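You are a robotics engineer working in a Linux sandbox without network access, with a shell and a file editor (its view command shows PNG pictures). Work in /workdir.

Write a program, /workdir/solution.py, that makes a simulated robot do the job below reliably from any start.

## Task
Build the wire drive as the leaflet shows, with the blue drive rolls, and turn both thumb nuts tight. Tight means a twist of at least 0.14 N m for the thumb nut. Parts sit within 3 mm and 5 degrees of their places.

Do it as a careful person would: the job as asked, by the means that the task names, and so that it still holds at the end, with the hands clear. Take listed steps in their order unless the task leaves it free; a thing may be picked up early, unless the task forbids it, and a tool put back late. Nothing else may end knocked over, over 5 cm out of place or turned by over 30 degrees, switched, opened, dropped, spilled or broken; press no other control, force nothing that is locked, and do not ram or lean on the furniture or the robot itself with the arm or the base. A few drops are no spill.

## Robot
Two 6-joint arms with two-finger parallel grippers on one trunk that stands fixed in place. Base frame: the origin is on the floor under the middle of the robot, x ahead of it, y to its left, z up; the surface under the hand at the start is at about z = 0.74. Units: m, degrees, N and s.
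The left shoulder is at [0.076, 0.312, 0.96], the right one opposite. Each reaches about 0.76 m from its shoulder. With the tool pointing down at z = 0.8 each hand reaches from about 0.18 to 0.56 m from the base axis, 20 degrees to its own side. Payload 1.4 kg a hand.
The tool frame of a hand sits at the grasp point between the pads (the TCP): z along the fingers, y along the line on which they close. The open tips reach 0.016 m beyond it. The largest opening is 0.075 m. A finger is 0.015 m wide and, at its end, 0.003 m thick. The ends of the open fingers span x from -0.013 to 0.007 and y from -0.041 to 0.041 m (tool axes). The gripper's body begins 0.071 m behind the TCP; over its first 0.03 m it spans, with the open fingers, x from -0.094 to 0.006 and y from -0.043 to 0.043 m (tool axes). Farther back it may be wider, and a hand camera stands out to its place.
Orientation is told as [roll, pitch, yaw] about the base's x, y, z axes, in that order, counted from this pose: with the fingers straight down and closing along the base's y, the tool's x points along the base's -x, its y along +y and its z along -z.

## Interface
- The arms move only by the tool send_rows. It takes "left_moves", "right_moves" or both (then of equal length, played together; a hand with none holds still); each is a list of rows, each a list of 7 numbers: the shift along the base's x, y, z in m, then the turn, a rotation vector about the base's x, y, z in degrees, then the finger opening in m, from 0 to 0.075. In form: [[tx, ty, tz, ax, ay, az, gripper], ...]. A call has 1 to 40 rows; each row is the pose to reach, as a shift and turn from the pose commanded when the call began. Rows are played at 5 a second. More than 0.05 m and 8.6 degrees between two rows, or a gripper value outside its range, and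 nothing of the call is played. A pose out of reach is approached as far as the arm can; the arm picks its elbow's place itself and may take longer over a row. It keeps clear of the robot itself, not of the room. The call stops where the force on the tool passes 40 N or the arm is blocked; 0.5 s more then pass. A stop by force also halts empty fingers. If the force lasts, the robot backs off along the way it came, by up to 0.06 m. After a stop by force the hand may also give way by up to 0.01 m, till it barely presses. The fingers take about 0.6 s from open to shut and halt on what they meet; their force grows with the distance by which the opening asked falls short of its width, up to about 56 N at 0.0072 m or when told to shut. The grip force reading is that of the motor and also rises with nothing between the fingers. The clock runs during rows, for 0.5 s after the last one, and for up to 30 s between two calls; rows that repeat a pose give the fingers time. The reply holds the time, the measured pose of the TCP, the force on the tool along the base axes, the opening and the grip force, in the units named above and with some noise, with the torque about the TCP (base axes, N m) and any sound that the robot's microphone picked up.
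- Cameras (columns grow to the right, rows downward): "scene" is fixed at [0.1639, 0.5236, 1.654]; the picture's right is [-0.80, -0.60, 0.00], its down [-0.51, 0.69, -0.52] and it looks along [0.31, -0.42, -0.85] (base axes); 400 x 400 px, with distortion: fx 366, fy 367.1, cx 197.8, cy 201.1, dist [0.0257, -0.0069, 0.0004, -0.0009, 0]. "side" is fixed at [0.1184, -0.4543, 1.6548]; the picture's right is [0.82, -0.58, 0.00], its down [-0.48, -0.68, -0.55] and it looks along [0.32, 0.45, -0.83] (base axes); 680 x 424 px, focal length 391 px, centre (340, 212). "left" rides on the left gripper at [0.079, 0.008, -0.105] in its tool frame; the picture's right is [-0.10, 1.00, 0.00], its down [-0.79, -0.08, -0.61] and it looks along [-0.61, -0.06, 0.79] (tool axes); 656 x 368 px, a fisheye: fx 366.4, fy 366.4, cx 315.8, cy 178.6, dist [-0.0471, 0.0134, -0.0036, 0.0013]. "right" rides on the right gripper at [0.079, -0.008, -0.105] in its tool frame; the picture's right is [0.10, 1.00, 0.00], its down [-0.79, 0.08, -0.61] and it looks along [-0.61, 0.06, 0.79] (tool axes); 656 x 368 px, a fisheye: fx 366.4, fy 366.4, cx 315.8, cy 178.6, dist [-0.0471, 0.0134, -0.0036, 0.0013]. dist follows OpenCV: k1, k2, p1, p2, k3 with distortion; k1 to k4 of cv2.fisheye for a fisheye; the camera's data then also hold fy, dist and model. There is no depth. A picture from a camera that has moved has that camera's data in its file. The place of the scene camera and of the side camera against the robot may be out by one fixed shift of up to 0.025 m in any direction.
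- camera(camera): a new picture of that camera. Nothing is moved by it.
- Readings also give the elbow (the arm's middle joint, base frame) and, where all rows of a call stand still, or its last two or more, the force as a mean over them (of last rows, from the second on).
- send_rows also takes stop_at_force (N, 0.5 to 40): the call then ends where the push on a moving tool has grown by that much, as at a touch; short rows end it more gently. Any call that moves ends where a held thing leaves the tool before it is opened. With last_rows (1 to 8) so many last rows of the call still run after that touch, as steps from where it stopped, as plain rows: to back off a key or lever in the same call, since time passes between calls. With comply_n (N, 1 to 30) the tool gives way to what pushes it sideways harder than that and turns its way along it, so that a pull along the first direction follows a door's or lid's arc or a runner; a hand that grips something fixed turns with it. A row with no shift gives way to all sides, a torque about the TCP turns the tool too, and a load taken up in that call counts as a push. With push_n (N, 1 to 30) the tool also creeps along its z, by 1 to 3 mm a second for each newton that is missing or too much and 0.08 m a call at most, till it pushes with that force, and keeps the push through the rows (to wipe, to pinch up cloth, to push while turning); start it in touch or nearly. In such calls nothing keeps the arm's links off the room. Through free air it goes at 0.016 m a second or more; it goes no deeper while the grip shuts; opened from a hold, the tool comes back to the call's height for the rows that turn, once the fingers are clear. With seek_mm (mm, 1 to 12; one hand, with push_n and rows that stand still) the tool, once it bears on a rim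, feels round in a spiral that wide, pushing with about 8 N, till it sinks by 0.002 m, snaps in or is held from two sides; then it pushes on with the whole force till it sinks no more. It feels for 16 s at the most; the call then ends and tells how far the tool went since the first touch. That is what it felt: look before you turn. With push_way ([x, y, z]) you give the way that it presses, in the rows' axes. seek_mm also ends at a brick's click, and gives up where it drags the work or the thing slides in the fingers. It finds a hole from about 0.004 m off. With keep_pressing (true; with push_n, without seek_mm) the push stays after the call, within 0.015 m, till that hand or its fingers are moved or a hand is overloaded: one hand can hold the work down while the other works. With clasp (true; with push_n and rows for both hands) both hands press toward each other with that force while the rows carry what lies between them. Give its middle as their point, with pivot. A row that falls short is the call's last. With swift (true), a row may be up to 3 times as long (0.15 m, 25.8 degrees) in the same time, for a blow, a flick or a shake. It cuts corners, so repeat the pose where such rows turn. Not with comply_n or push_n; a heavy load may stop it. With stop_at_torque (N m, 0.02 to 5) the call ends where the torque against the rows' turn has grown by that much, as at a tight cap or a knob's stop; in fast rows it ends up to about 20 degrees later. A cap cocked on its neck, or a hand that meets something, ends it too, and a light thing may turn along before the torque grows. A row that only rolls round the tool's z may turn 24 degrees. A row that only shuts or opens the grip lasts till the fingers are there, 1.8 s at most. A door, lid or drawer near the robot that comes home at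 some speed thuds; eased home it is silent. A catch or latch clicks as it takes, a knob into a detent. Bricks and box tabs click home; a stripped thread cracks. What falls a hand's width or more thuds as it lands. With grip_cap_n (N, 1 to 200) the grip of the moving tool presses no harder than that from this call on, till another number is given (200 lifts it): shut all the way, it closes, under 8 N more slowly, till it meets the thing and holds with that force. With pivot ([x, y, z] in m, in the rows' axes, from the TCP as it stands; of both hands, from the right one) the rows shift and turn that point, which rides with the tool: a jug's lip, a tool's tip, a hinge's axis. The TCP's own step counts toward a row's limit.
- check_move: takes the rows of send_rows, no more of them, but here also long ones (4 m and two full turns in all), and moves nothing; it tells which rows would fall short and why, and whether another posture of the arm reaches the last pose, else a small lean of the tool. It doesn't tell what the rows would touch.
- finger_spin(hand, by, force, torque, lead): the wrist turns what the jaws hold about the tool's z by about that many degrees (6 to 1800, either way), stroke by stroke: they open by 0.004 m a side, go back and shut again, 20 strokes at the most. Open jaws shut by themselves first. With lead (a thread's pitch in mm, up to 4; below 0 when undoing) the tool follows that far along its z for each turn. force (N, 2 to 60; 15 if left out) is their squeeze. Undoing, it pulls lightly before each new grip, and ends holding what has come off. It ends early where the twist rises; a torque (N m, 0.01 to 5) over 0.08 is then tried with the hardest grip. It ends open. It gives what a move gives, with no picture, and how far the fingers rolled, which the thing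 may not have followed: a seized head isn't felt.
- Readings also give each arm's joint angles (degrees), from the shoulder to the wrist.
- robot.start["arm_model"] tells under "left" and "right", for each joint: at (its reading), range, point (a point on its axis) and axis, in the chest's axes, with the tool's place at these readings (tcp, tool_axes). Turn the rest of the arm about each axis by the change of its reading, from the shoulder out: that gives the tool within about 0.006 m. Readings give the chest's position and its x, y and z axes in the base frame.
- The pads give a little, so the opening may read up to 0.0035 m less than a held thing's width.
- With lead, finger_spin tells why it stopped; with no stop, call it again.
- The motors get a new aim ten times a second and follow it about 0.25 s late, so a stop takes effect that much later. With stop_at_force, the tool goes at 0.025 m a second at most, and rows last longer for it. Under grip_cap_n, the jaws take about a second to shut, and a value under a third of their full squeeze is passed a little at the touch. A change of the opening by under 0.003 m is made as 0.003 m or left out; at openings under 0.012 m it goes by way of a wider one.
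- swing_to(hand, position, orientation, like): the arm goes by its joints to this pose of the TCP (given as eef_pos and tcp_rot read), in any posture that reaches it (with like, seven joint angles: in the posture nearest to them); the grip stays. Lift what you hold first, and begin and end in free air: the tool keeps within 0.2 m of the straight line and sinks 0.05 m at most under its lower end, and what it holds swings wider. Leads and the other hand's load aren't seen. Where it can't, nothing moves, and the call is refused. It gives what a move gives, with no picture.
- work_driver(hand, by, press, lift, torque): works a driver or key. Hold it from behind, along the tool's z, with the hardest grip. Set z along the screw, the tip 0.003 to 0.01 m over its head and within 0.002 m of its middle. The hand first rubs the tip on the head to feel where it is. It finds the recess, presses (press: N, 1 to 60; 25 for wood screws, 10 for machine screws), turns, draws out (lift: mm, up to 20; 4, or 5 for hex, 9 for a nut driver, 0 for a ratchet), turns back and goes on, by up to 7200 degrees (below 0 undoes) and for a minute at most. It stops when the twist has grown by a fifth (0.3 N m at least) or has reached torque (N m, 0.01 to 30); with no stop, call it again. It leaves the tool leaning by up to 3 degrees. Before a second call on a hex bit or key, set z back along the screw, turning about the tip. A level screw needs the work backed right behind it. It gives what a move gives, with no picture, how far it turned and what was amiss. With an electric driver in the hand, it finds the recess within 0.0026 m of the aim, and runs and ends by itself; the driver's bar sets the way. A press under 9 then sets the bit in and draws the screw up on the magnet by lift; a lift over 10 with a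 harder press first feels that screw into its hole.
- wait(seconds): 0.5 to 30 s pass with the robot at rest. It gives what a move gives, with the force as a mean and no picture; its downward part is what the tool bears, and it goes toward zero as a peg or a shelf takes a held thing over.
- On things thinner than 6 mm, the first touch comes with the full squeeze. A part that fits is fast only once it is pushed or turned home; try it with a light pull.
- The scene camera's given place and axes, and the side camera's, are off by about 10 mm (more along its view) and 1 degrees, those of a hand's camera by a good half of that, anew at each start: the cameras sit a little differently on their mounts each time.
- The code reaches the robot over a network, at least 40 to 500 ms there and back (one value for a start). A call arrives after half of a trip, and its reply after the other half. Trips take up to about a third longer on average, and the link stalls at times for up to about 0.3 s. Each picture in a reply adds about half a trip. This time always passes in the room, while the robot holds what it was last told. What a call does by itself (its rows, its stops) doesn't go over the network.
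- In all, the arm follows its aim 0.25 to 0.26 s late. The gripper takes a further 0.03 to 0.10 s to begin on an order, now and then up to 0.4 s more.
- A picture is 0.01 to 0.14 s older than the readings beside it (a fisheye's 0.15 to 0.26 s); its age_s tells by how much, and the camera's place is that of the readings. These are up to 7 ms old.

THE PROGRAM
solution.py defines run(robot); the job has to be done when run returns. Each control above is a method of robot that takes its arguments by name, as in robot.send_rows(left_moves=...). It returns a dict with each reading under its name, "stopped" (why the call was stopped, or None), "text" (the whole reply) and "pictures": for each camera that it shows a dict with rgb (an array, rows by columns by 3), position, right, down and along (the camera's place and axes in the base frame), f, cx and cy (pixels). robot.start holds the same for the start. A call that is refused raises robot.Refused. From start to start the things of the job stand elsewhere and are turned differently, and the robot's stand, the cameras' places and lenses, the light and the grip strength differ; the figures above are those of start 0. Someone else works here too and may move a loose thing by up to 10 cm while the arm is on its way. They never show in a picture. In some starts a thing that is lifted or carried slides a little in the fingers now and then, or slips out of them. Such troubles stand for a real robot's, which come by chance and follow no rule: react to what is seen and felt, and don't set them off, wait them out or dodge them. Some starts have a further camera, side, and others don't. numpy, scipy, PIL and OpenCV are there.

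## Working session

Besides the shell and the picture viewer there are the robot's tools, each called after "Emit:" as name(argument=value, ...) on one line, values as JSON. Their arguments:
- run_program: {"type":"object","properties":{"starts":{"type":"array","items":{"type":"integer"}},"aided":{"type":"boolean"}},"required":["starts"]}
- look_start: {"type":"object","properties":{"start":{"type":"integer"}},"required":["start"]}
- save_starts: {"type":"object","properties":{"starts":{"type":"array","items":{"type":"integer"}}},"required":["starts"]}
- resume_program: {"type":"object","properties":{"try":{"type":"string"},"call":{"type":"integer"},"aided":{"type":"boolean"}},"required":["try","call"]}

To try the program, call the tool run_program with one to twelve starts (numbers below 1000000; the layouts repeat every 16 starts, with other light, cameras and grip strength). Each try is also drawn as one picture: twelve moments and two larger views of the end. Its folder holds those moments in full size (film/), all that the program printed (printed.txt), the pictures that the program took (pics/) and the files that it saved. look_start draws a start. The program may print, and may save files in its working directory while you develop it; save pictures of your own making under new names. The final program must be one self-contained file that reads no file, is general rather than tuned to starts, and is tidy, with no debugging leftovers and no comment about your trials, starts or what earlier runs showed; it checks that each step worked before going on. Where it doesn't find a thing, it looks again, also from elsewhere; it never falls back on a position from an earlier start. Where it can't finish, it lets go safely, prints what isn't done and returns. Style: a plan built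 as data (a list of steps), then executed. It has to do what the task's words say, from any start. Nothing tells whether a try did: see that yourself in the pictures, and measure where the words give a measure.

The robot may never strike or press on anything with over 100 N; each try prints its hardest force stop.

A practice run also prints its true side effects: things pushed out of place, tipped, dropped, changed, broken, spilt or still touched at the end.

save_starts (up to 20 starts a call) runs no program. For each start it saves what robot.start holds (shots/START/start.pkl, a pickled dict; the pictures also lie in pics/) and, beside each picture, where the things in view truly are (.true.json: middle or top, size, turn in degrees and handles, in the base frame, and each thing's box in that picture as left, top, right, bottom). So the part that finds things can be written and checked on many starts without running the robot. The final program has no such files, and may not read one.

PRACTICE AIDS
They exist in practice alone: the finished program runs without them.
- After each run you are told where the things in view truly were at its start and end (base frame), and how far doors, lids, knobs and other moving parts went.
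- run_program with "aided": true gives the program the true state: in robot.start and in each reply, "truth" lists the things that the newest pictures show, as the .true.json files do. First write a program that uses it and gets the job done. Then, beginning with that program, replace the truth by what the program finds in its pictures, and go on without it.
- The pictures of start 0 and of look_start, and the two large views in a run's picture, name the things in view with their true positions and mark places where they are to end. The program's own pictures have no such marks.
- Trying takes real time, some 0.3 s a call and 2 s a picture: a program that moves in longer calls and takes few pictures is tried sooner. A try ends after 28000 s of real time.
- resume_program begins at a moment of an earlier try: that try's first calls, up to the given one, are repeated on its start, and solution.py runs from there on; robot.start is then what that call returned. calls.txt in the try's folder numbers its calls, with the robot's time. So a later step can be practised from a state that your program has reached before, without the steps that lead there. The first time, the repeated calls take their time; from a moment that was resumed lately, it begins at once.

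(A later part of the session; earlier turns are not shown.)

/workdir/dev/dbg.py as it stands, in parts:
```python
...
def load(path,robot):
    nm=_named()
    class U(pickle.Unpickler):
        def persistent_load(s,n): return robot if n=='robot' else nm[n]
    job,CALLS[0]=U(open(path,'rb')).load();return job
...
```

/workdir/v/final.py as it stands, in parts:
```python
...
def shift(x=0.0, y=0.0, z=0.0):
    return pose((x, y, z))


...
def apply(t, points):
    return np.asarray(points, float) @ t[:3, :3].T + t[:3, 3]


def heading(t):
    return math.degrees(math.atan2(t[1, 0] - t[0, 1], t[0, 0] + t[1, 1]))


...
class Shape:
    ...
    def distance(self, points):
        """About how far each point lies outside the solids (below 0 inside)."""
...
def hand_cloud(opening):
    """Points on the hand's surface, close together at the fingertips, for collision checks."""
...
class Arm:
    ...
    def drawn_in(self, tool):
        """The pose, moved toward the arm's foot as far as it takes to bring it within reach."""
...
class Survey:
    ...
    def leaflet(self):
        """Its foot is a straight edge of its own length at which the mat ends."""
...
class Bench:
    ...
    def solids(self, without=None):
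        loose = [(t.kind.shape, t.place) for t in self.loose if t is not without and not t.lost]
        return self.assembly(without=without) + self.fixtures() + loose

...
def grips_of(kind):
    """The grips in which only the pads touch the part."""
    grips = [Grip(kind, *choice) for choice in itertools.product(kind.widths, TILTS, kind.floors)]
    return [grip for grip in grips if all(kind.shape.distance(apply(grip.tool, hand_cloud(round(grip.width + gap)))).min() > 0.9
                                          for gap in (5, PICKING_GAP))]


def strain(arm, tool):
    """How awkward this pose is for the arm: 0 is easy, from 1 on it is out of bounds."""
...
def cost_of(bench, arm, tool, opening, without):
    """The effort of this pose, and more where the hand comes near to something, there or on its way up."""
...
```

Emit:
run_program(starts=[124,128,129,130,131,132,134,135,136,138,141,142], aided=false)

```text
start 124: the program ran to its end; ended at 1513 s after 549 calls; force stops 0; side effects: none; picture: runs/050_start124/film.png
truly, at the start (base frame, m): small gear middle [0.579, 0.155, 0.749], turned -74.0 degrees; large gear middle [0.403, 0.287, 0.75], turned -81.0 degrees; drive roll middle [0.41, -0.045, 0.746], turned -58.0 degrees; left-hand pressure arm middle [0.691, 0.259, 0.761], turned -84.0 degrees; tensioner middle [0.502, -0.091, 0.752], turned -93.0 degrees; large gear middle [0.45, 0.368, 0.75], turned -69.0 degrees; drive roll middle [0.54, -0.303, 0.746], turned -57.0 degrees; right-hand pressure arm middle [0.599, 0.256, 0.761], turned -69.0 degrees; tensioner middle [0.614, -0.121, 0.752], turned -83.0 degrees; middle wire guide middle [0.484, 0.174, 0.757], turned -119.0 degrees; inlet guide middle [0.489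, 0.296, 0.757], turned -119.0 degrees; thumb nut middle [0.603, -0.255, 0.747], turned -55.0 degrees; thumb nut middle [0.516, -0.219, 0.747], turned -106.0 degrees; drive roll middle [0.463, -0.215, 0.746], turned -90.0 degrees
truly, at the end (base frame, m): small gear middle [0.469, 0.05, 0.799], turned -136.0 degrees; large gear middle [0.482, 0.081, 0.8], turned -134.0 degrees; drive roll middle [0.482, 0.082, 0.804], turned -29.0 degrees; left-hand pressure arm middle [0.531, 0.092, 0.811], turned -89.0 degrees; tensioner middle [0.551, 0.12, 0.802], turned -90.0 degrees; large gear middle [0.483, 0.019, 0.8], turned -136.0 degrees; drive roll middle [0.483, 0.018, 0.804], turned 134.0 degrees; right-hand pressure arm middle [0.531, 0.008, 0.811], turned -91.0 degrees; tensioner middle [0.551, -0.02, 0.802], turned -89.0 degrees; middle wire guide middle [0.503, 0.05, 0.801], turned -90.0 degrees; inlet guide middle [0.503, 0.119, 0.801], turned -90.0 degrees; thumb nut middle [0.483, 0.019, 0.818], turned 0.0 degrees; thumb nut middle [0.483, 0.081, 0.818], turned -65.0 degrees; drive roll middle [0.463, -0.215, 0.746], turned -90.0 degrees

start 128: the program ran to its end; ended at 1677 s after 639 calls; force stops 0; side effects: none; picture: runs/050_start128/film.png
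truly, at the start (base frame, m): small gear middle [0.492, 0.259, 0.749], turned -71.0 degrees; large gear middle [0.382, 0.245, 0.75], turned -94.0 degrees; drive roll middle [0.382, -0.064, 0.746], turned -88.0 degrees; left-hand pressure arm middle [0.602, 0.403, 0.761], turned -100.0 degrees; tensioner middle [0.645, -0.115, 0.752], turned -62.0 degrees; large gear middle [0.388, 0.327, 0.75], turned -85.0 degrees; drive roll middle [0.545, -0.284, 0.746], turned -97.0 degrees; right-hand pressure arm middle [0.599, 0.164, 0.761], turned -109.0 degrees; tensioner middle [0.648, -0.207, 0.752], turned -124.0 degrees; middle wire guide middle [0.459, 0.176, 0.757], turned -99.0 degrees; inlet guide middle [0.442, 0.282, 0.757], turned -114.0 degrees; thumb nut middle [0.452, -0.096, 0.747], turned -64.0 degrees; thumb nut middle [0.408, -0.29, 0.747], turned -110.0 degrees; drive roll middle [0.463, -0.215, 0.746], turned -90.0 degrees; drive roll middle [0.538, -0.14, 0.746], turned -90.0 degrees
truly, at the end (base frame, m): small gear middle [0.469, 0.05, 0.799], turned -73.0 degrees; large gear middle [0.482, 0.081, 0.8], turned -138.0 degrees; drive roll middle [0.482, 0.081, 0.804], turned 40.0 degrees; left-hand pressure arm middle [0.53, 0.091, 0.811], turned -88.0 degrees; tensioner middle [0.551, -0.02, 0.802], turned -89.0 degrees; large gear middle [0.482, 0.019, 0.8], turned -124.0 degrees; drive roll middle [0.483, 0.02, 0.804], turned 65.0 degrees; right-hand pressure arm middle [0.531, 0.008, 0.811], turned -90.0 degrees; tensioner middle [0.551, 0.12, 0.802], turned -90.0 degrees; middle wire guide middle [0.503, 0.05, 0.801], turned -90.0 degrees; inlet guide middle [0.503, 0.119, 0.801], turned -90.0 degrees; thumb nut middle [0.483, 0.081,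 0.818], turned -23.0 degrees; thumb nut middle [0.483, 0.019, 0.818], turned -54.0 degrees; drive roll middle [0.463, -0.215, 0.746], turned -90.0 degrees

start 129: the program ran to its end; ended at 1707 s after 601 calls; force stops 0; side effects: none; picture: runs/050_start129/film.png
truly, at the start (base frame, m): small gear middle [0.353, 0.11, 0.749], turned -75.0 degrees; large gear middle [0.493, 0.162, 0.75], turned -62.0 degrees; drive roll middle [0.557, -0.055, 0.746], turned -105.0 degrees; left-hand pressure arm middle [0.543, 0.388, 0.761], turned -70.0 degrees; tensioner middle [0.622, -0.127, 0.752], turned -85.0 degrees; large gear middle [0.333, 0.271, 0.75], turned -79.0 degrees; drive roll middle [0.531, -0.315, 0.746], turned -105.0 degrees; right-hand pressure arm middle [0.599, 0.252, 0.761], turned -116.0 degrees; tensioner middle [0.644, -0.227, 0.752], turned -98.0 degrees; middle wire guide middle [0.529, 0.22, 0.757], turned -75.0 degrees; inlet guide middle [0.49, 0.236, 0.757], turned -96.0 degrees; thumb nut middle [0.465, -0.158, 0.747], turned -84.0 degrees; thumb nut middle [0.458, -0.293, 0.747], turned -90.0 degrees; drive roll middle [0.463, -0.215, 0.746], turned -90.0 degrees
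truly, at the end (base frame, m): small gear middle [0.469, 0.05, 0.799], turned -59.0 degrees; large gear middle [0.483, 0.019, 0.8], turned 31.0 degrees; drive roll middle [0.483, 0.02, 0.804], turned 64.0 degrees; left-hand pressure arm middle [0.531, 0.092, 0.811], turned -89.0 degrees; tensioner middle [0.551, -0.02, 0.802], turned -90.0 degrees; large gear middle [0.483, 0.081, 0.8], turned -129.0 degrees; drive roll middle [0.482, 0.082, 0.804], turned 74.0 degrees; right-hand pressure arm middle [0.531, 0.009, 0.811], turned -91.0 degrees; tensioner middle [0.551, 0.12, 0.802], turned -90.0 degrees; middle wire guide middle [0.503, 0.05, 0.801], turned -90.0 degrees; inlet guide middle [0.503, 0.119, 0.801], turned -91.0 degrees; thumb nut middle [0.483, 0.019, 0.818], turned -6.0 degrees; thumb nut middle [0.483, 0.081, 0.818], turned -20.0 degrees; drive roll middle [0.463, -0.215, 0.746], turned -90.0 degrees

start 130: the program ran to its end; ended at 1590 s after 586 calls; force stops 0; side effects: none; picture: runs/050_start130/film.png
truly, at the start (base frame, m): small gear middle [0.444, 0.178, 0.749], turned -82.0 degrees; large gear middle [0.371, 0.3, 0.75], turned -94.0 degrees; drive roll middle [0.451, -0.153, 0.746], turned -89.0 degrees; left-hand pressure arm middle [0.547, 0.374, 0.761], turned -92.0 degrees; tensioner middle [0.625, -0.056, 0.752], turned -70.0 degrees; large gear middle [0.415, 0.37, 0.75], turned -81.0 degrees; drive roll middle [0.594, -0.321, 0.746], turned -60.0 degrees; right-hand pressure arm middle [0.625, 0.142, 0.761], turned -124.0 degrees; tensioner middle [0.689, -0.198, 0.752], turned -125.0 degrees; middle wire guide middle [0.547, 0.236, 0.757], turned -75.0 degrees; inlet guide middle [0.46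, 0.28, 0.757], turned -115.0 degrees; thumb nut middle [0.622, -0.18, 0.747], turned -80.0 degrees; thumb nut middle [0.43, -0.333, 0.747], turned -88.0 degrees; drive roll middle [0.463, -0.215, 0.746], turned -90.0 degrees
truly, at the end (base frame, m): small gear middle [0.469, 0.05, 0.799], turned -108.0 degrees; large gear middle [0.483, 0.019, 0.8], turned -120.0 degrees; drive roll middle [0.483, 0.082, 0.804], turned 53.0 degrees; left-hand pressure arm middle [0.531, 0.091, 0.811], turned -89.0 degrees; tensioner middle [0.551, 0.12, 0.802], turned -90.0 degrees; large gear middle [0.483, 0.081, 0.8], turned -153.0 degrees; drive roll middle [0.483, 0.02, 0.804], turned -170.0 degrees; right-hand pressure arm middle [0.531, 0.008, 0.811], turned -91.0 degrees; tensioner middle [0.551, -0.02, 0.802], turned -90.0 degrees; middle wire guide middle [0.503, 0.05, 0.801], turned -90.0 degrees; inlet guide middle [0.503, 0.119, 0.801], turned -90.0 degrees; thumb nut middle [0.483, 0.019, 0.818], turned -40.0 degrees; thumb nut middle [0.483, 0.081, 0.818], turned -18.0 degrees; drive roll middle [0.463, -0.215, 0.746], turned -90.0 degrees

start 131: the program ran to its end; ended at 1657 s after 632 calls; force stops 0; side effects: none; picture: runs/050_start131/film.png
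truly, at the start (base frame, m): small gear middle [0.518, 0.21, 0.749], turned -113.0 degrees; large gear middle [0.362, 0.165, 0.75], turned -78.0 degrees; drive roll middle [0.401, -0.157, 0.746], turned -84.0 degrees; left-hand pressure arm middle [0.652, 0.414, 0.761], turned -92.0 degrees; tensioner middle [0.635, -0.025, 0.752], turned -106.0 degrees; large gear middle [0.438, 0.281, 0.75], turned -78.0 degrees; drive roll middle [0.542, -0.295, 0.746], turned -71.0 degrees; right-hand pressure arm middle [0.67, 0.272, 0.761], turned -56.0 degrees; tensioner middle [0.636, -0.231, 0.752], turned -117.0 degrees; middle wire guide middle [0.451, 0.172, 0.757], turned -56.0 degrees; inlet guide middle [0.514, 0.34, 0.757], turned -99.0 degrees; thumb nut middle [0.54, -0.189, 0.747], turned -84.0 degrees; thumb nut middle [0.389, -0.221, 0.747], turned -112.0 degrees; drive roll middle [0.463, -0.215, 0.746], turned -90.0 degrees
truly, at the end (base frame, m): small gear middle [0.469, 0.05, 0.799], turned -152.0 degrees; large gear middle [0.483, 0.081, 0.8], turned -126.0 degrees; drive roll middle [0.482, 0.082, 0.804], turned 27.0 degrees; left-hand pressure arm middle [0.531, 0.091, 0.811], turned -89.0 degrees; tensioner middle [0.551, -0.02, 0.802], turned -90.0 degrees; large gear middle [0.483, 0.019, 0.8], turned -117.0 degrees; drive roll middle [0.483, 0.02, 0.804], turned 95.0 degrees; right-hand pressure arm middle [0.531, 0.009, 0.811], turned -91.0 degrees; tensioner middle [0.551, 0.12, 0.802], turned -90.0 degrees; middle wire guide middle [0.503, 0.05, 0.801], turned -90.0 degrees; inlet guide middle [0.503, 0.119, 0.801], turned -91.0 degrees; thumb nut middle [0.483, 0.019, 0.818], turned -44.0 degrees; thumb nut middle [0.483, 0.081, 0.818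], turned -58.0 degrees; drive roll middle [0.463, -0.215, 0.746], turned -90.0 degrees

start 132: the program ran to its end; ended at 1560 s after 659 calls; force stops 0; side effects: none; picture: runs/050_start132/film.png
truly, at the start (base frame, m): small gear middle [0.43, 0.12, 0.749], turned -106.0 degrees; large gear middle [0.34, 0.058, 0.75], turned -62.0 degrees; drive roll middle [0.408, -0.238, 0.746], turned -77.0 degrees; left-hand pressure arm middle [0.551, 0.321, 0.761], turned -61.0 degrees; tensioner middle [0.638, -0.255, 0.752], turned -97.0 degrees; large gear middle [0.427, 0.256, 0.75], turned -71.0 degrees; drive roll middle [0.544, -0.402, 0.746], turned -79.0 degrees; right-hand pressure arm middle [0.587, 0.131, 0.761], turned -94.0 degrees; tensioner middle [0.756, -0.253, 0.752], turned -84.0 degrees; middle wire guide middle [0.461, 0.067, 0.757], turned -123.0 degrees; inlet guide middle [0.525, 0.202, 0.757], turned -97.0 degrees; thumb nut middle [0.626, -0.35, 0.747], turned -116.0 degrees; thumb nut middle [0.357, -0.331, 0.747], turned -120.0 degrees; drive roll middle [0.463, -0.315, 0.746], turned -90.0 degrees; drive roll middle [0.538, -0.24, 0.746], turned -90.0 degrees
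truly, at the end (base frame, m): small gear middle [0.469, -0.05, 0.799], turned -121.0 degrees; large gear middle [0.483, -0.019, 0.8], turned -85.0 degrees; drive roll middle [0.483, -0.019, 0.804], turned 45.0 degrees; left-hand pressure arm middle [0.531, -0.009, 0.811], turned -88.0 degrees; tensioner middle [0.551, 0.02, 0.802], turned -90.0 degrees; large gear middle [0.483, -0.081, 0.8], turned -89.0 degrees; drive roll middle [0.483, -0.082, 0.804], turned 128.0 degrees; right-hand pressure arm middle [0.531, -0.092, 0.811], turned -91.0 degrees; tensioner middle [0.551, -0.12, 0.802], turned -90.0 degrees; middle wire guide middle [0.503, -0.05, 0.801], turned -90.0 degrees; inlet guide middle [0.503, 0.02, 0.801], turned -90.0 degrees; thumb nut middle [0.483, -0.081, 0.818], turned -76.0 degrees; thumb nut middle [0.483, -0.019, 0.818], turned -70.0 degrees; drive roll middle [0.463, -0.315, 0.746], turned -90.0 degrees; drive roll middle [0.538, -0.24, 0.746], turned -90.0 degrees

start 134: the program ran to its end; ended at 1494 s after 610 calls; force stops 0; side effects: none; picture: runs/050_start134/film.png
truly, at the start (base frame, m): small gear middle [0.56, 0.218, 0.749], turned -121.0 degrees; large gear middle [0.413, 0.184, 0.75], turned -90.0 degrees; drive roll middle [0.387, -0.036, 0.746], turned -83.0 degrees; left-hand pressure arm middle [0.641, 0.409, 0.761], turned -95.0 degrees; tensioner middle [0.549, -0.066, 0.752], turned -59.0 degrees; large gear middle [0.366, 0.33, 0.75], turned -99.0 degrees; drive roll middle [0.563, -0.305, 0.746], turned -102.0 degrees; right-hand pressure arm middle [0.637, 0.155, 0.761], turned -64.0 degrees; tensioner middle [0.629, -0.21, 0.752], turned -69.0 degrees; middle wire guide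 middle [0.506, 0.238, 0.757], turned -92.0 degrees; inlet guide middle [0.506, 0.181, 0.757], turned -68.0 degrees; thumb nut middle [0.524, -0.242, 0.747], turned -69.0 degrees; thumb nut middle [0.401, -0.165, 0.747], turned -111.0 degrees; drive roll middle [0.463, -0.215, 0.746], turned -90.0 degrees
truly, at the end (base frame, m): small gear middle [0.469, 0.05, 0.799], turned -175.0 degrees; large gear middle [0.483, 0.081, 0.8], turned -119.0 degrees; drive roll middle [0.483, 0.081, 0.804], turned 82.0 degrees; left-hand pressure arm middle [0.53, 0.091, 0.811], turned -89.0 degrees; tensioner middle [0.551, -0.02, 0.802], turned -90.0 degrees; large gear middle [0.483, 0.019, 0.8], turned -117.0 degrees; drive roll middle [0.482, 0.02, 0.804], turned 165.0 degrees; right-hand pressure arm middle [0.531, 0.009, 0.811], turned -91.0 degrees; tensioner middle [0.551, 0.12, 0.802], turned -90.0 degrees; middle wire guide middle [0.503, 0.05, 0.801], turned -90.0 degrees; inlet guide middle [0.503, 0.119, 0.801], turned -90.0 degrees; thumb nut middle [0.483, 0.019, 0.818], turned -37.0 degrees; thumb nut middle [0.483, 0.081, 0.818], turned -71.0 degrees; drive roll middle [0.463, -0.215, 0.746], turned -90.0 degrees

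start 135: the program ran to its end; ended at 1148 s after 518 calls; force stops 0; side effects: none; picture: runs/050_start135/film.png
truly, at the start (base frame, m): small gear middle [0.339, 0.107, 0.749], turned -107.0 degrees; large gear middle [0.373, 0.215, 0.75], turned -77.0 degrees; drive roll middle [0.376, -0.128, 0.746], turned -123.0 degrees; left-hand pressure arm middle [0.63, 0.424, 0.761], turned -86.0 degrees; tensioner middle [0.645, -0.131, 0.752], turned -91.0 degrees; large gear middle [0.462, 0.374, 0.75], turned -87.0 degrees; drive roll middle [0.533, -0.338, 0.746], turned -84.0 degrees; right-hand pressure arm middle [0.661, 0.169, 0.761], turned -79.0 degrees; tensioner middle [0.694, -0.255, 0.752], turned -115.0 degrees; middle wire guide middle [0.525, 0.2, 0.757], turned -106.0 degrees; inlet guide middle [0.42, 0.277, 0.757], turned -90.0 degrees; thumb nut middle [0.517, -0.194, 0.747], turned -116.0 degrees; thumb nut middle [0.337, -0.28, 0.747], turned -121.0 degrees; drive roll middle [0.463, -0.215, 0.746], turned -90.0 degrees; drive roll middle [0.538, -0.14, 0.746], turned -90.0 degrees
truly, at the end (base frame, m): small gear middle [0.469, 0.05, 0.799], turned -121.0 degrees; large gear middle [0.482, 0.019, 0.8], turned -121.0 degrees; drive roll middle [0.483, 0.082, 0.804], turned 37.0 degrees; left-hand pressure arm middle [0.53, 0.091, 0.811], turned -89.0 degrees; tensioner middle [0.645, -0.131, 0.752], turned -91.0 degrees; large gear middle [0.483, 0.081, 0.8], turned -147.0 degrees; drive roll middle [0.482, 0.019, 0.804], turned -179.0 degrees; right-hand pressure arm middle [0.661, 0.169, 0.761], turned -79.0 degrees; tensioner middle [0.694, -0.255, 0.752], turned -115.0 degrees; middle wire guide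 middle [0.503, 0.05, 0.801], turned -90.0 degrees; inlet guide middle [0.503, 0.12, 0.801], turned -90.0 degrees; thumb nut middle [0.483, 0.081, 0.818], turned -76.0 degrees; thumb nut middle [0.483, 0.019, 0.818], turned -66.0 degrees; drive roll middle [0.463, -0.215, 0.746], turned -90.0 degrees

start 136: the program ran to its end; ended at 1289 s after 565 calls; force stops 0; side effects: none; picture: runs/050_start136/film.png
truly, at the start (base frame, m): small gear middle [0.449, -0.149, 0.749], turned -158.0 degrees; large gear middle [0.396, -0.111, 0.75], turned -114.0 degrees; drive roll middle [0.24, -0.327, 0.746], turned -121.0 degrees; left-hand pressure arm middle [0.659, -0.134, 0.761], turned -134.0 degrees; tensioner middle [0.348, -0.458, 0.752], turned -153.0 degrees; large gear middle [0.579, -0.104, 0.75], turned -118.0 degrees; drive roll middle [0.218, -0.618, 0.746], turned -137.0 degrees; right-hand pressure arm middle [0.605, -0.246, 0.761], turned -137.0 degrees; tensioner middle [0.35, -0.579, 0.752], turned -160.0 degrees; middle wire guide middle [0.51, -0.264, 0.757], turned -131.0 degrees; inlet guide middle [0.499, -0.183, 0.757], turned -115.0 degrees; thumb nut middle [0.258, -0.41, 0.747], turned -165.0 degrees; thumb nut middle [0.099, -0.488, 0.747], turned -139.0 degrees; drive roll middle [0.281, -0.479, 0.746], turned -135.0 degrees; drive roll middle [0.175, -0.479, 0.746], turned -135.0 degrees; leaflet middle [0.63, -0.452, 0.873], turned -137.0 degrees
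truly, at the end (base frame, m): small gear middle [0.367, -0.297, 0.799], turned -178.0 degrees; large gear middle [0.399, -0.284, 0.8], turned -138.0 degrees; drive roll middle [0.354, -0.327, 0.804], turned -20.0 degrees; left-hand pressure arm middle [0.439, -0.311, 0.811], turned -133.0 degrees; tensioner middle [0.376, -0.404, 0.802], turned -135.0 degrees; large gear middle [0.354, -0.328, 0.8], turned -139.0 degrees; drive roll middle [0.399, -0.284, 0.804], turned -5.0 degrees; right-hand pressure arm middle [0.381, -0.369, 0.811], turned -136.0 degrees; tensioner middle [0.474, -0.304, 0.802], turned -134.0 degrees; middle wire guide middle [0.391, -0.32, 0.801], turned -134.0 degrees; inlet guide middle [0.44, -0.271, 0.801], turned -135.0 degrees; thumb nut middle [0.399, -0.284, 0.818], turned -65.0 degrees; thumb nut middle [0.355, -0.328, 0.818], turned -102.0 degrees; drive roll middle [0.281, -0.479, 0.746], turned -135.0 degrees; drive roll middle [0.175, -0.479, 0.746], turned -135.0 degrees; leaflet middle [0.63, -0.452, 0.873], turned -137.0 degrees

start 138: the program ran to its end; ended at 1492 s after 608 calls; force stops 0; side effects: none; picture: runs/050_start138/film.png
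truly, at the start (base frame, m): small gear middle [0.484, 0.229, 0.749], turned -109.0 degrees; large gear middle [0.37, 0.191, 0.75], turned -92.0 degrees; drive roll middle [0.465, -0.148, 0.746], turned -80.0 degrees; left-hand pressure arm middle [0.659, 0.372, 0.761], turned -103.0 degrees; tensioner middle [0.59, -0.04, 0.752], turned -82.0 degrees; large gear middle [0.494, 0.39, 0.75], turned -54.0 degrees; drive roll middle [0.519, -0.316, 0.746], turned -111.0 degrees; right-hand pressure arm middle [0.663, 0.201, 0.761], turned -79.0 degrees; tensioner middle [0.635, -0.166, 0.752], turned -79.0 degrees; middle wire guide middle [0.506, 0.184, 0.757], turned -124.0 degrees; inlet guide middle [0.42, 0.295, 0.757], turned -60.0 degrees; thumb nut middle [0.482, -0.091, 0.747], turned -73.0 degrees; thumb nut middle [0.362, -0.162, 0.747], turned -129.0 degrees; drive roll middle [0.463, -0.215, 0.746], turned -90.0 degrees
truly, at the end (base frame, m): small gear middle [0.469, 0.05, 0.799], turned -151.0 degrees; large gear middle [0.483, 0.019, 0.8], turned -90.0 degrees; drive roll middle [0.482, 0.02, 0.804], turned 153.0 degrees; left-hand pressure arm middle [0.53, 0.091, 0.811], turned -89.0 degrees; tensioner middle [0.551, -0.02, 0.802], turned -90.0 degrees; large gear middle [0.483, 0.081, 0.8], turned -119.0 degrees; drive roll middle [0.483, 0.082, 0.804], turned 56.0 degrees; right-hand pressure arm middle [0.531, 0.008, 0.811], turned -90.0 degrees; tensioner middle [0.551, 0.12, 0.802], turned -90.0 degrees; middle wire guide middle [0.503, 0.05, 0.801], turned -90.0 degrees; inlet guide middle [0.503, 0.119, 0.801], turned -90.0 degrees; thumb nut middle [0.483, 0.019, 0.818], turned -66.0 degrees; thumb nut middle [0.483, 0.081, 0.818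], turned -75.0 degrees; drive roll middle [0.463, -0.215, 0.746], turned -90.0 degrees

start 141: the program ran to its end; ended at 1654 s after 643 calls; force stops 0; side effects: none; picture: runs/050_start141/film.png
truly, at the start (base frame, m): small gear middle [0.348, 0.1, 0.749], turned -65.0 degrees; large gear middle [0.392, 0.266, 0.75], turned -116.0 degrees; drive roll middle [0.393, -0.082, 0.746], turned -59.0 degrees; left-hand pressure arm middle [0.59, 0.384, 0.761], turned -55.0 degrees; tensioner middle [0.573, -0.065, 0.752], turned -81.0 degrees; large gear middle [0.485, 0.405, 0.75], turned -87.0 degrees; drive roll middle [0.549, -0.303, 0.746], turned -101.0 degrees; right-hand pressure arm middle [0.606, 0.237, 0.761], turned -119.0 degrees; tensioner middle [0.754, -0.217, 0.752], turned -99.0 degrees; middle wire guide middle [0.416, 0.145, 0.757], turned -77.0 degrees; inlet guide middle [0.478, 0.304, 0.757], turned -83.0 degrees; thumb nut middle [0.621, -0.138, 0.747], turned -77.0 degrees; thumb nut middle [0.338, -0.249, 0.747], turned -77.0 degrees; drive roll middle [0.463, -0.215, 0.746], turned -90.0 degrees; drive roll middle [0.538, -0.14, 0.746], turned -90.0 degrees
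truly, at the end (base frame, m): small gear middle [0.469, 0.05, 0.799], turned -30.0 degrees; large gear middle [0.483, 0.019, 0.8], turned -143.0 degrees; drive roll middle [0.483, 0.081, 0.804], turned 17.0 degrees; left-hand pressure arm middle [0.531, 0.092, 0.811], turned -89.0 degrees; tensioner middle [0.551, 0.12, 0.802], turned -90.0 degrees; large gear middle [0.483, 0.081, 0.8], turned -154.0 degrees; drive roll middle [0.482, 0.02, 0.804], turned 71.0 degrees; right-hand pressure arm middle [0.531, 0.008, 0.811], turned -91.0 degrees; tensioner middle [0.551, -0.02, 0.802], turned -90.0 degrees; middle wire guide middle [0.503, 0.05, 0.801], turned -90.0 degrees; inlet guide middle [0.503, 0.119, 0.801], turned -91.0 degrees; thumb nut middle [0.483, 0.019, 0.818], turned -36.0 degrees; thumb nut middle [0.483, 0.081, 0.818], turned -52.0 degrees; drive roll middle [0.463, -0.215, 0.746], turned -90.0 degrees

start 142: the program ran to its end; ended at 1721 s after 617 calls; force stops 0; side effects: none; picture: runs/050_start142/film.png
truly, at the start (base frame, m): small gear middle [0.366, 0.114, 0.749], turned -85.0 degrees; large gear middle [0.467, 0.164, 0.75], turned -63.0 degrees; drive roll middle [0.42, -0.147, 0.746], turned -89.0 degrees; left-hand pressure arm middle [0.551, 0.397, 0.761], turned -89.0 degrees; tensioner middle [0.619, -0.068, 0.752], turned -78.0 degrees; large gear middle [0.365, 0.317, 0.75], turned -94.0 degrees; drive roll middle [0.542, -0.285, 0.746], turned -75.0 degrees; right-hand pressure arm middle [0.655, 0.222, 0.761], turned -83.0 degrees; tensioner middle [0.625, -0.255, 0.752], turned -113.0 degrees; middle wire guide middle [0.571, 0.215, 0.757], turned -97.0 degrees; inlet guide middle [0.483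, 0.319, 0.757], turned -116.0 degrees; thumb nut middle [0.522, -0.211, 0.747], turned -123.0 degrees; thumb nut middle [0.46, -0.268, 0.747], turned -114.0 degrees; drive roll middle [0.463, -0.215, 0.746], turned -90.0 degrees
truly, at the end (base frame, m): small gear middle [0.469, 0.05, 0.799], turned -63.0 degrees; large gear middle [0.483, 0.019, 0.8], turned 4.0 degrees; drive roll middle [0.482, 0.081, 0.804], turned 27.0 degrees; left-hand pressure arm middle [0.53, 0.091, 0.811], turned -89.0 degrees; tensioner middle [0.551, -0.02, 0.802], turned -90.0 degrees; large gear middle [0.483, 0.081, 0.8], turned -155.0 degrees; drive roll middle [0.483, 0.02, 0.804], turned 123.0 degrees; right-hand pressure arm middle [0.531, 0.008, 0.811], turned -90.0 degrees; tensioner middle [0.551, 0.12, 0.802], turned -90.0 degrees; middle wire guide middle [0.503, 0.05, 0.801], turned -90.0 degrees; inlet guide middle [0.503, 0.12, 0.801], turned -90.0 degrees; thumb nut middle [0.483, 0.081, 0.818], turned -82.0 degrees; thumb nut middle [0.483, 0.019, 0.818], turned -58.0 degrees; drive roll middle [0.463, -0.215, 0.746], turned -90.0 degrees
```

```bash
cd /workdir; for r in runs/050_*; do echo $r; grep -E "FAULT|^fit|^start|^tighten|^review|Stopped|Not done|Traceback|!!" $r/out.txt | grep -v "held thing left the tool; the commanded pose is now the measured one \[" | sed 's/; the commanded pose is now the measured one//' | cut -c1-170 | uniq -c; done; awk '/DONE 11/{f=1} f' runs/050_start135/out.txt | head -40
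```

```text
runs/050_start124
      1    !! 264 send_rows stopped in row 8 (left hand): the torque grew by the amount asked []
      1    !! 352 send_rows stopped in row 6 (left hand): the torque grew by the amount asked []
runs/050_start128
      1 fit left large gear: the left arm stopped short: stopped in row 13 (left hand): the held thing left the tool
      1    !! 285 send_rows stopped in row 5 (left hand): the torque grew by the amount asked []
      1    !! 368 send_rows stopped in row 9 (left hand): the torque grew by the amount asked []
      1    !! 404 send_rows stopped in row 5 (left hand): the torque grew by the amount asked []
runs/050_start129
      1    !! 275 send_rows stopped in row 6 (left hand): the torque grew by the amount asked []
      1 start right thumb nut: something has been moved
      1    !! 370 send_rows stopped in row 5 (left hand): the torque grew by the amount asked []
runs/050_start130
      1    !! 262 send_rows stopped in row 5 (left hand): the torque grew by the amount asked []
      1    !! 347 send_rows stopped in row 6 (left hand): the torque grew by the amount asked []
runs/050_start131
      1    !! 257 send_rows stopped in row 6 (left hand): the torque grew by the amount asked []
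      1    !! 309 send_rows stopped in row 4 (right hand): the torque grew by the amount asked []
      1    !! 330 send_rows stopped in row 4 (right hand): the torque grew by the amount asked []
      1    !! 345 send_rows stopped in row 10 (right hand): the torque grew by the amount asked []
      1    !! 351 send_rows stopped in row 4 (right hand): the torque grew by the amount asked []
      1    !! 354 send_rows stopped in row 4 (right hand): the torque grew by the amount asked []
      1    !! 363 send_rows stopped in row 13 (right hand): the torque grew by the amount asked []
runs/050_start132
      1 fit left large gear: the right arm stopped short: stopped in row 6 (right hand): the held thing left the tool
      1    !! 303 send_rows stopped in row 5 (right hand): the torque grew by the amount asked []
      1    !! 391 send_rows stopped in row 8 (right hand): the torque grew by the amount asked []
runs/050_start134
      1    !! 264 send_rows stopped in row 7 (left hand): the torque grew by the amount asked []
      1    !! 360 send_rows stopped in row 8 (left hand): the torque grew by the amount asked []
runs/050_start135
      1    !! 270 send_rows stopped in row 7 (left hand): the torque grew by the amount asked []
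      1    !! 360 send_rows stopped in row 4 (left hand): the torque grew by the amount asked []
      2 fit right pressure arm: no arm can bring the right pressure arm
      1 fit right pressure arm: the right pressure arm needs another grip
      3 fit right pressure arm: no arm can bring the right pressure arm
      1 fit right pressure arm: the right pressure arm needs another grip
      3 fit right pressure arm: no arm can bring the right pressure arm
      1 Stopped: gave up after 10 tries
      1 Not done: fit right pressure arm, fit left tensioner, fit right tensioner, review left pressure arm, review left tensioner, review right pressure arm, review right tensio
runs/050_start136
      1 fit left large gear: something has been moved
      1    !! 260 send_rows stopped in row 13 (right hand): the torque grew by the amount asked []
      1    !! 296 send_rows stopped in row 20 (right hand): the torque grew by the amount asked []
      1    !! 379 send_rows stopped in row 5 (right hand): the torque grew by the amount asked []
runs/050_start138
      1    !! 268 send_rows stopped in row 5 (left hand): the torque grew by the amount asked []
      1    !! 351 send_rows stopped in row 6 (left hand): the torque grew by the amount asked []
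      1 fit right tensioner: no arm can bring the right tensioner
runs/050_start141
      1 fit small gear: the left arm stopped short: stopped in row 15 (left hand): the held thing left the tool
      1    !! 289 send_rows stopped in row 5 (left hand): the torque grew by the amount asked []
      1    !! 378 send_rows stopped in row 6 (left hand): the torque grew by the amount asked []
      1 fit right pressure arm: something has been moved
      1 fit left tensioner: the right arm stopped short: stopped in row 8 (right hand): the held thing left the tool
runs/050_start142
      1    !! 272 send_rows stopped in row 6 (left hand): the torque grew by the amount asked []
      1    !! 357 send_rows stopped in row 5 (left hand): the torque grew by the amount asked []
      1 fit middle guide: the middle guide did not go down
[452 1043s] DONE 11 fit left pressure arm real 2001 cpu 107
fit right pressure arm: no arm can bring the right pressure arm
[460 1056s] found right pressure arm 0.47 [673.12 200.1  738.9 ] -77.68 0.33
fit right pressure arm: no arm can bring the right pressure arm
[468 1067s] found right pressure arm 0.49 [671.7  196.61 739.49] -78.16 0.38
[468 1067s] WAY right pressure arm [672. 197.] left 9.33 tilt 40 closing 90 33.5 
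[472 1074s] confirm right pressure arm 0.51 0.45 [4. 2.]
[472 1074s] spot right pressure arm 30 0.51 [-0.44  1.93 -0.06  0.02 -0.02  0.42]
fit right pressure arm: the right pressure arm needs another grip
fit right pressure arm: no arm can bring the right pressure arm
[480 1087s] found right pressure arm 0.48 [673.43 200.12 738.84] -77.59 0.30
fit right pressure arm: no arm can bring the right pressure arm
[488 1098s] found right pressure arm 0.49 [673.34 196.74 739.15] -78.27 0.36
fit right pressure arm: no arm can bring the right pressure arm
[496 1110s] found right pressure arm 0.51 [671.65 197.49 740.06] -78.20 0.07
[496 1110s] WAY right pressure arm [672. 197.] left 11.34 tilt 40 closing 90 33.5 
[500 1117s] confirm right pressure arm 0.58 0.51 [4. 0.]
[500 1117s] spot right pressure arm 30 0.54 [ 0.78  2.51 -0.63 -0.1   0.12  0.19]
fit right pressure arm: the right pressure arm needs another grip
fit right pressure arm: no arm can bring the right pressure arm
[508 1130s] found right pressure arm 0.49 [673.62 199.66 739.03] -77.80 0.30
fit right pressure arm: no arm can bring the right pressure arm
[516 1141s] found right pressure arm 0.51 [672.56 196.65 738.95] -78.11 0.27
fit right pressure arm: no arm can bring the right pressure arm
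Stopped: gave up after 10 tries
Not done: fit right pressure arm, fit left tensioner, fit right tensioner, review left pressure arm, review left tensioner, review right pressure arm, review right tensioner
```

```bash
cd /workdir/dev; cat > t_why.py <<'E'
from dbg import *
L.LOG=lambda *a:None
def why(B,th,gap=9,lim=25):
    names={id(PLATE):'plate',id(LEAFLET):'leaflet',id(PLATFORM):'platform',**{id(k.shape):k.name for k in KINDS}}
    rows=[]
    for arm in B.arms:
        for g in grips_of(th.kind):
            t=th.place@g.tool;s=strain(arm,t)
            if s<1.8:
                cloud=hand_cloud(round(g.width+gap));tools=[shift(z=r)@t for r in (0,12,25)]+[arm.drawn_in(shift(z=r)@t) for r in (50,90)]
                P=np.vstack([apply(x,cloud) for x in tools]);ds=[]
                for sh,pl in B.solids(th):
                    d=sh.distance(apply(inv(pl),P));i=d.argmin();ds.append((d[i]-12*(sh is LEAFLET),names[id(sh)],(0,12,25,50,90)[i//len(cloud)],cloud[i%len(cloud)].round()))
                ds.append((P[:,2].min()-B.table+6,'table',0,0))
                d=sorted(ds,key=lambda d:d[0])[:2]
                rows.append((max(s,0.5)-min(d[0][0],3)/10,'%s tilt %d closing %d floor %.1f strain %.2f cost %.1f'%(arm.side,g.tilt,g.closing,g.floor,s,cost_of(B,arm,t,g.width+gap,th)),' '.join('%.1f %s %s %s;'%x for x in d)))
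    for r in sorted(rows)[:lim]: print(*r[1:])
if __name__=='__main__':
    J=load('/workdir/runs/%s/ck_%s.pkl'%(sys.argv[1],sys.argv[2]),None);B=J.bench
    print('plate',B.plate[:3,3],'leaflet',B.leaflet[:3,3],heading(B.leaflet),[a.errors[[3,12]] for a in B.arms])
    for th in B.loose:
        if th.kind is getattr(L,sys.argv[3]): print(th.place[:3,3],heading(th.place));why(B,th)
E
python3 t_why.py 050_start135 11 RIGHT_ARM; python3 t_why.py 050_start138 13 TENSIONER; grep -n -A12 "def leaflet_shape" ../src/c_parts.py; ls ../runs/050_start135/s4[67]*
```

```text
plate [504.08  48.   790.44] leaflet [754.33 163.22 740.06] -99.08193621441703 [array([-2.87, -7.49]), array([ 3.95, 21.82])]
[673.52 199.94 738.12] -77.78973098415666
left tilt 48 closing 90 floor 33.5 strain 0.00 cost inf -1.1 plate 0 [  95.  -24. -105.]; -0.2 left pressure arm 12 [ 95. -24. -89.];
left tilt 44 closing 90 floor 33.5 strain 0.24 cost inf -2.2 plate 0 [ 95. -24. -89.]; 2.2 left pressure arm 0 [ 95. -24. -89.];
left tilt 52 closing 90 floor 33.5 strain 0.00 cost inf -3.0 left pressure arm 25 [ 95. -24. -89.]; -2.5 plate 0 [ 79. -12. -89.];
left tilt 48 closing 90 floor 30.0 strain 0.00 cost inf -4.6 plate 0 [  95.  -24. -105.]; -0.1 left pressure arm 0 [  79.  -24. -105.];
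left tilt 56 closing 90 floor 30.0 strain 0.00 cost inf -4.6 plate 12 [  95.  -24. -121.]; -0.7 left pressure arm 0 [  63.  -24. -105.];
left tilt 52 closing 90 floor 30.0 strain 0.00 cost inf -5.2 plate 0 [  95.  -24. -121.]; 0.0 left pressure arm 25 [ 95. -24. -89.];
left tilt 56 closing 90 floor 33.5 strain 0.00 cost inf -5.4 plate 12 [ 79. -24. -89.]; -1.2 left pressure arm 0 [  63.  -24. -105.];
left tilt 44 closing 90 floor 30.0 strain 0.23 cost inf -5.7 plate 0 [ 95. -24. -89.]; -1.1 left pressure arm 12 [ 95. -24. -89.];
left tilt 40 closing 90 floor 33.5 strain 1.12 cost inf -0.0 left pressure arm 0 [ 95. -24. -89.]; 7.4 plate 0 [ 95. -24. -89.];
left tilt 40 closing 90 floor 30.0 strain 1.07 cost inf -3.5 left pressure arm 0 [ 95. -24. -89.]; 3.9 plate 0 [ 95. -24. -89.];
plate [502.76  48.3  790.56] leaflet [740.   142.03 740.41] -85.7438562413585 [array([ 2.61, 15.66]), array([0.91, 9.01])]
[560.93 -44.48 741.57] -81.24188962614173
right tilt 56 closing 180 floor 15.7 strain 0.49 cost inf 0.0 plate 25 [-3. 12. 18.]; 7.5 right pressure arm 25 [-3. 12. 18.];
right tilt 52 closing 180 floor 15.7 strain 0.54 cost inf -0.4 plate 25 [-3. 12. 18.]; 7.5 right pressure arm 25 [-3. 12. 18.];
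right tilt 48 closing 180 floor 15.7 strain 0.62 cost inf -0.3 plate 25 [-3. 12. 18.]; 7.6 right pressure arm 25 [-3. 12. 18.];
right tilt 52 closing 165 floor 15.7 strain 0.00 cost inf -1.9 plate 25 [ 0. 15. 18.]; 4.0 right pressure arm 25 [-3. 15. 18.];
right tilt 48 closing 165 floor 15.7 strain 0.00 cost inf -2.0 plate 12 [-6. 16. 14.]; 4.1 right pressure arm 25 [-3. 15. 18.];
right tilt 56 closing 165 floor 15.7 strain 0.00 cost inf -2.1 plate 25 [ 0. 15. 18.]; 4.0 right pressure arm 25 [-3. 15. 18.];
right tilt 44 closing 180 floor 15.7 strain 0.75 cost inf -0.2 plate 25 [-3. 12. 18.]; 7.7 right pressure arm 25 [-3. 12. 18.];
right tilt 44 closing 165 floor 15.7 strain 0.00 cost inf -2.8 plate 0 [-18.  18.   1.]; 4.2 right pressure arm 25 [-3. 15. 18.];
right tilt 40 closing 165 floor 15.7 strain 0.00 cost inf -3.9 plate 0 [-18.  18.   1.]; 2.4 right pressure arm 0 [-33.  13. -14.];
right tilt 36 closing 165 floor 15.7 strain 0.00 cost inf -4.6 plate 0 [-18.  13.   1.]; -0.5 right pressure arm 0 [-33.  13. -14.];
right tilt 56 closing 150 floor 15.7 strain 0.00 cost inf -4.6 plate 12 [-8. 16. 11.]; 0.6 right pressure arm 25 [-3. 15. 18.];
right tilt 40 closing 180 floor 15.7 strain 0.93 cost inf -0.4 plate 0 [-20.  13.  -2.]; 5.3 right pressure arm 0 [-39.  14. -20.];
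right tilt 36 closing 150 floor 15.7 strain 0.00 cost inf -4.9 plate 12 [-8. 16. 11.]; -2.6 right pressure arm 0 [-33.  13. -14.];
right tilt 52 closing 150 floor 15.7 strain 0.00 cost inf -5.0 plate 12 [-8. 16. 11.]; 0.6 right pressure arm 25 [-3. 15. 18.];
left tilt 40 closing 30 floor 11.0 strain 0.00 cost inf -5.0 plate 12 [ 7. 13. -9.]; -4.6 thumb nut 25 [  95.   24. -105.];
right tilt 40 closing 150 floor 11.0 strain 0.00 cost inf -5.1 plate 0 [-20.  13.  -2.]; -1.0 right pressure arm 12 [-23.  19.  -4.];
right tilt 28 closing 75 floor 11.0 strain 0.00 cost inf -5.1 plate 12 [ 7. 19. -4.]; -2.9 right pressure arm 25 [ 7. 18. -2.];
right tilt 28 closing 60 floor 11.0 strain 0.00 cost inf -5.1 plate 12 [ 7. 19. -4.]; -4.5 thumb nut 0 [ 63.  24. -89.];
right tilt 28 closing 165 floor 15.7 strain 0.35 cost inf -5.1 plate 0 [-18.  18.   1.]; -2.9 right pressure arm 0 [-26.  13.  -6.];
right tilt 28 closing 150 floor 15.7 strain 0.00 cost inf -5.2 plate 0 [-18.  18.   1.]; -3.1 right pressure arm 0 [-26.  19.  -6.];
left tilt 48 closing 0 floor 15.7 strain 0.00 cost inf -5.2 plate 0 [  95.   12. -121.]; -2.7 right pressure arm 0 [  7. -16. -56.];
right tilt 48 closing 150 floor 15.7 strain 0.00 cost inf -5.2 plate 12 [-8. 16. 11.]; 0.8 right pressure arm 25 [-3. 15. 18.];
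left tilt 48 closing 60 floor 15.7 strain 0.00 cost inf -5.2 plate 0 [-6. 13. -9.]; -4.3 right pressure arm 0 [  7.  36. -50.];
right tilt 48 closing 60 floor 15.7 strain 0.00 cost inf -5.2 plate 0 [-6. 13. -9.]; -4.3 right pressure arm 0 [  7.  36. -50.];
left tilt 36 closing 45 floor 15.7 strain 0.00 cost inf -5.2 plate 12 [ 7. 13. -2.]; -4.2 right pressure arm 12 [  7.  36. -50.];
111:def leaflet_shape():
112-    """The sheet leans back from the x axis, on a flat foot."""
113-    s = Shape(8.0)
114-    sheet = np.array([(-210, 0, 0), (210, 0, 0), (210, 134, 265), (-210, 134, 265)], float)
115-    s.loop(sheet)
116-    s.block(np.vstack([sheet, [(-210, 193, 0), (210, 193, 0)]]))
117-    return s.done()
118-
119-
120-def platform_shape():
121-    """The board that carries the arms, in the base frame."""
122-    s = Shape(50.0)
123-    s.box((-75, 172), (-432, 432), (840, 893))
../runs/050_start135/s472_spot.jpg
```

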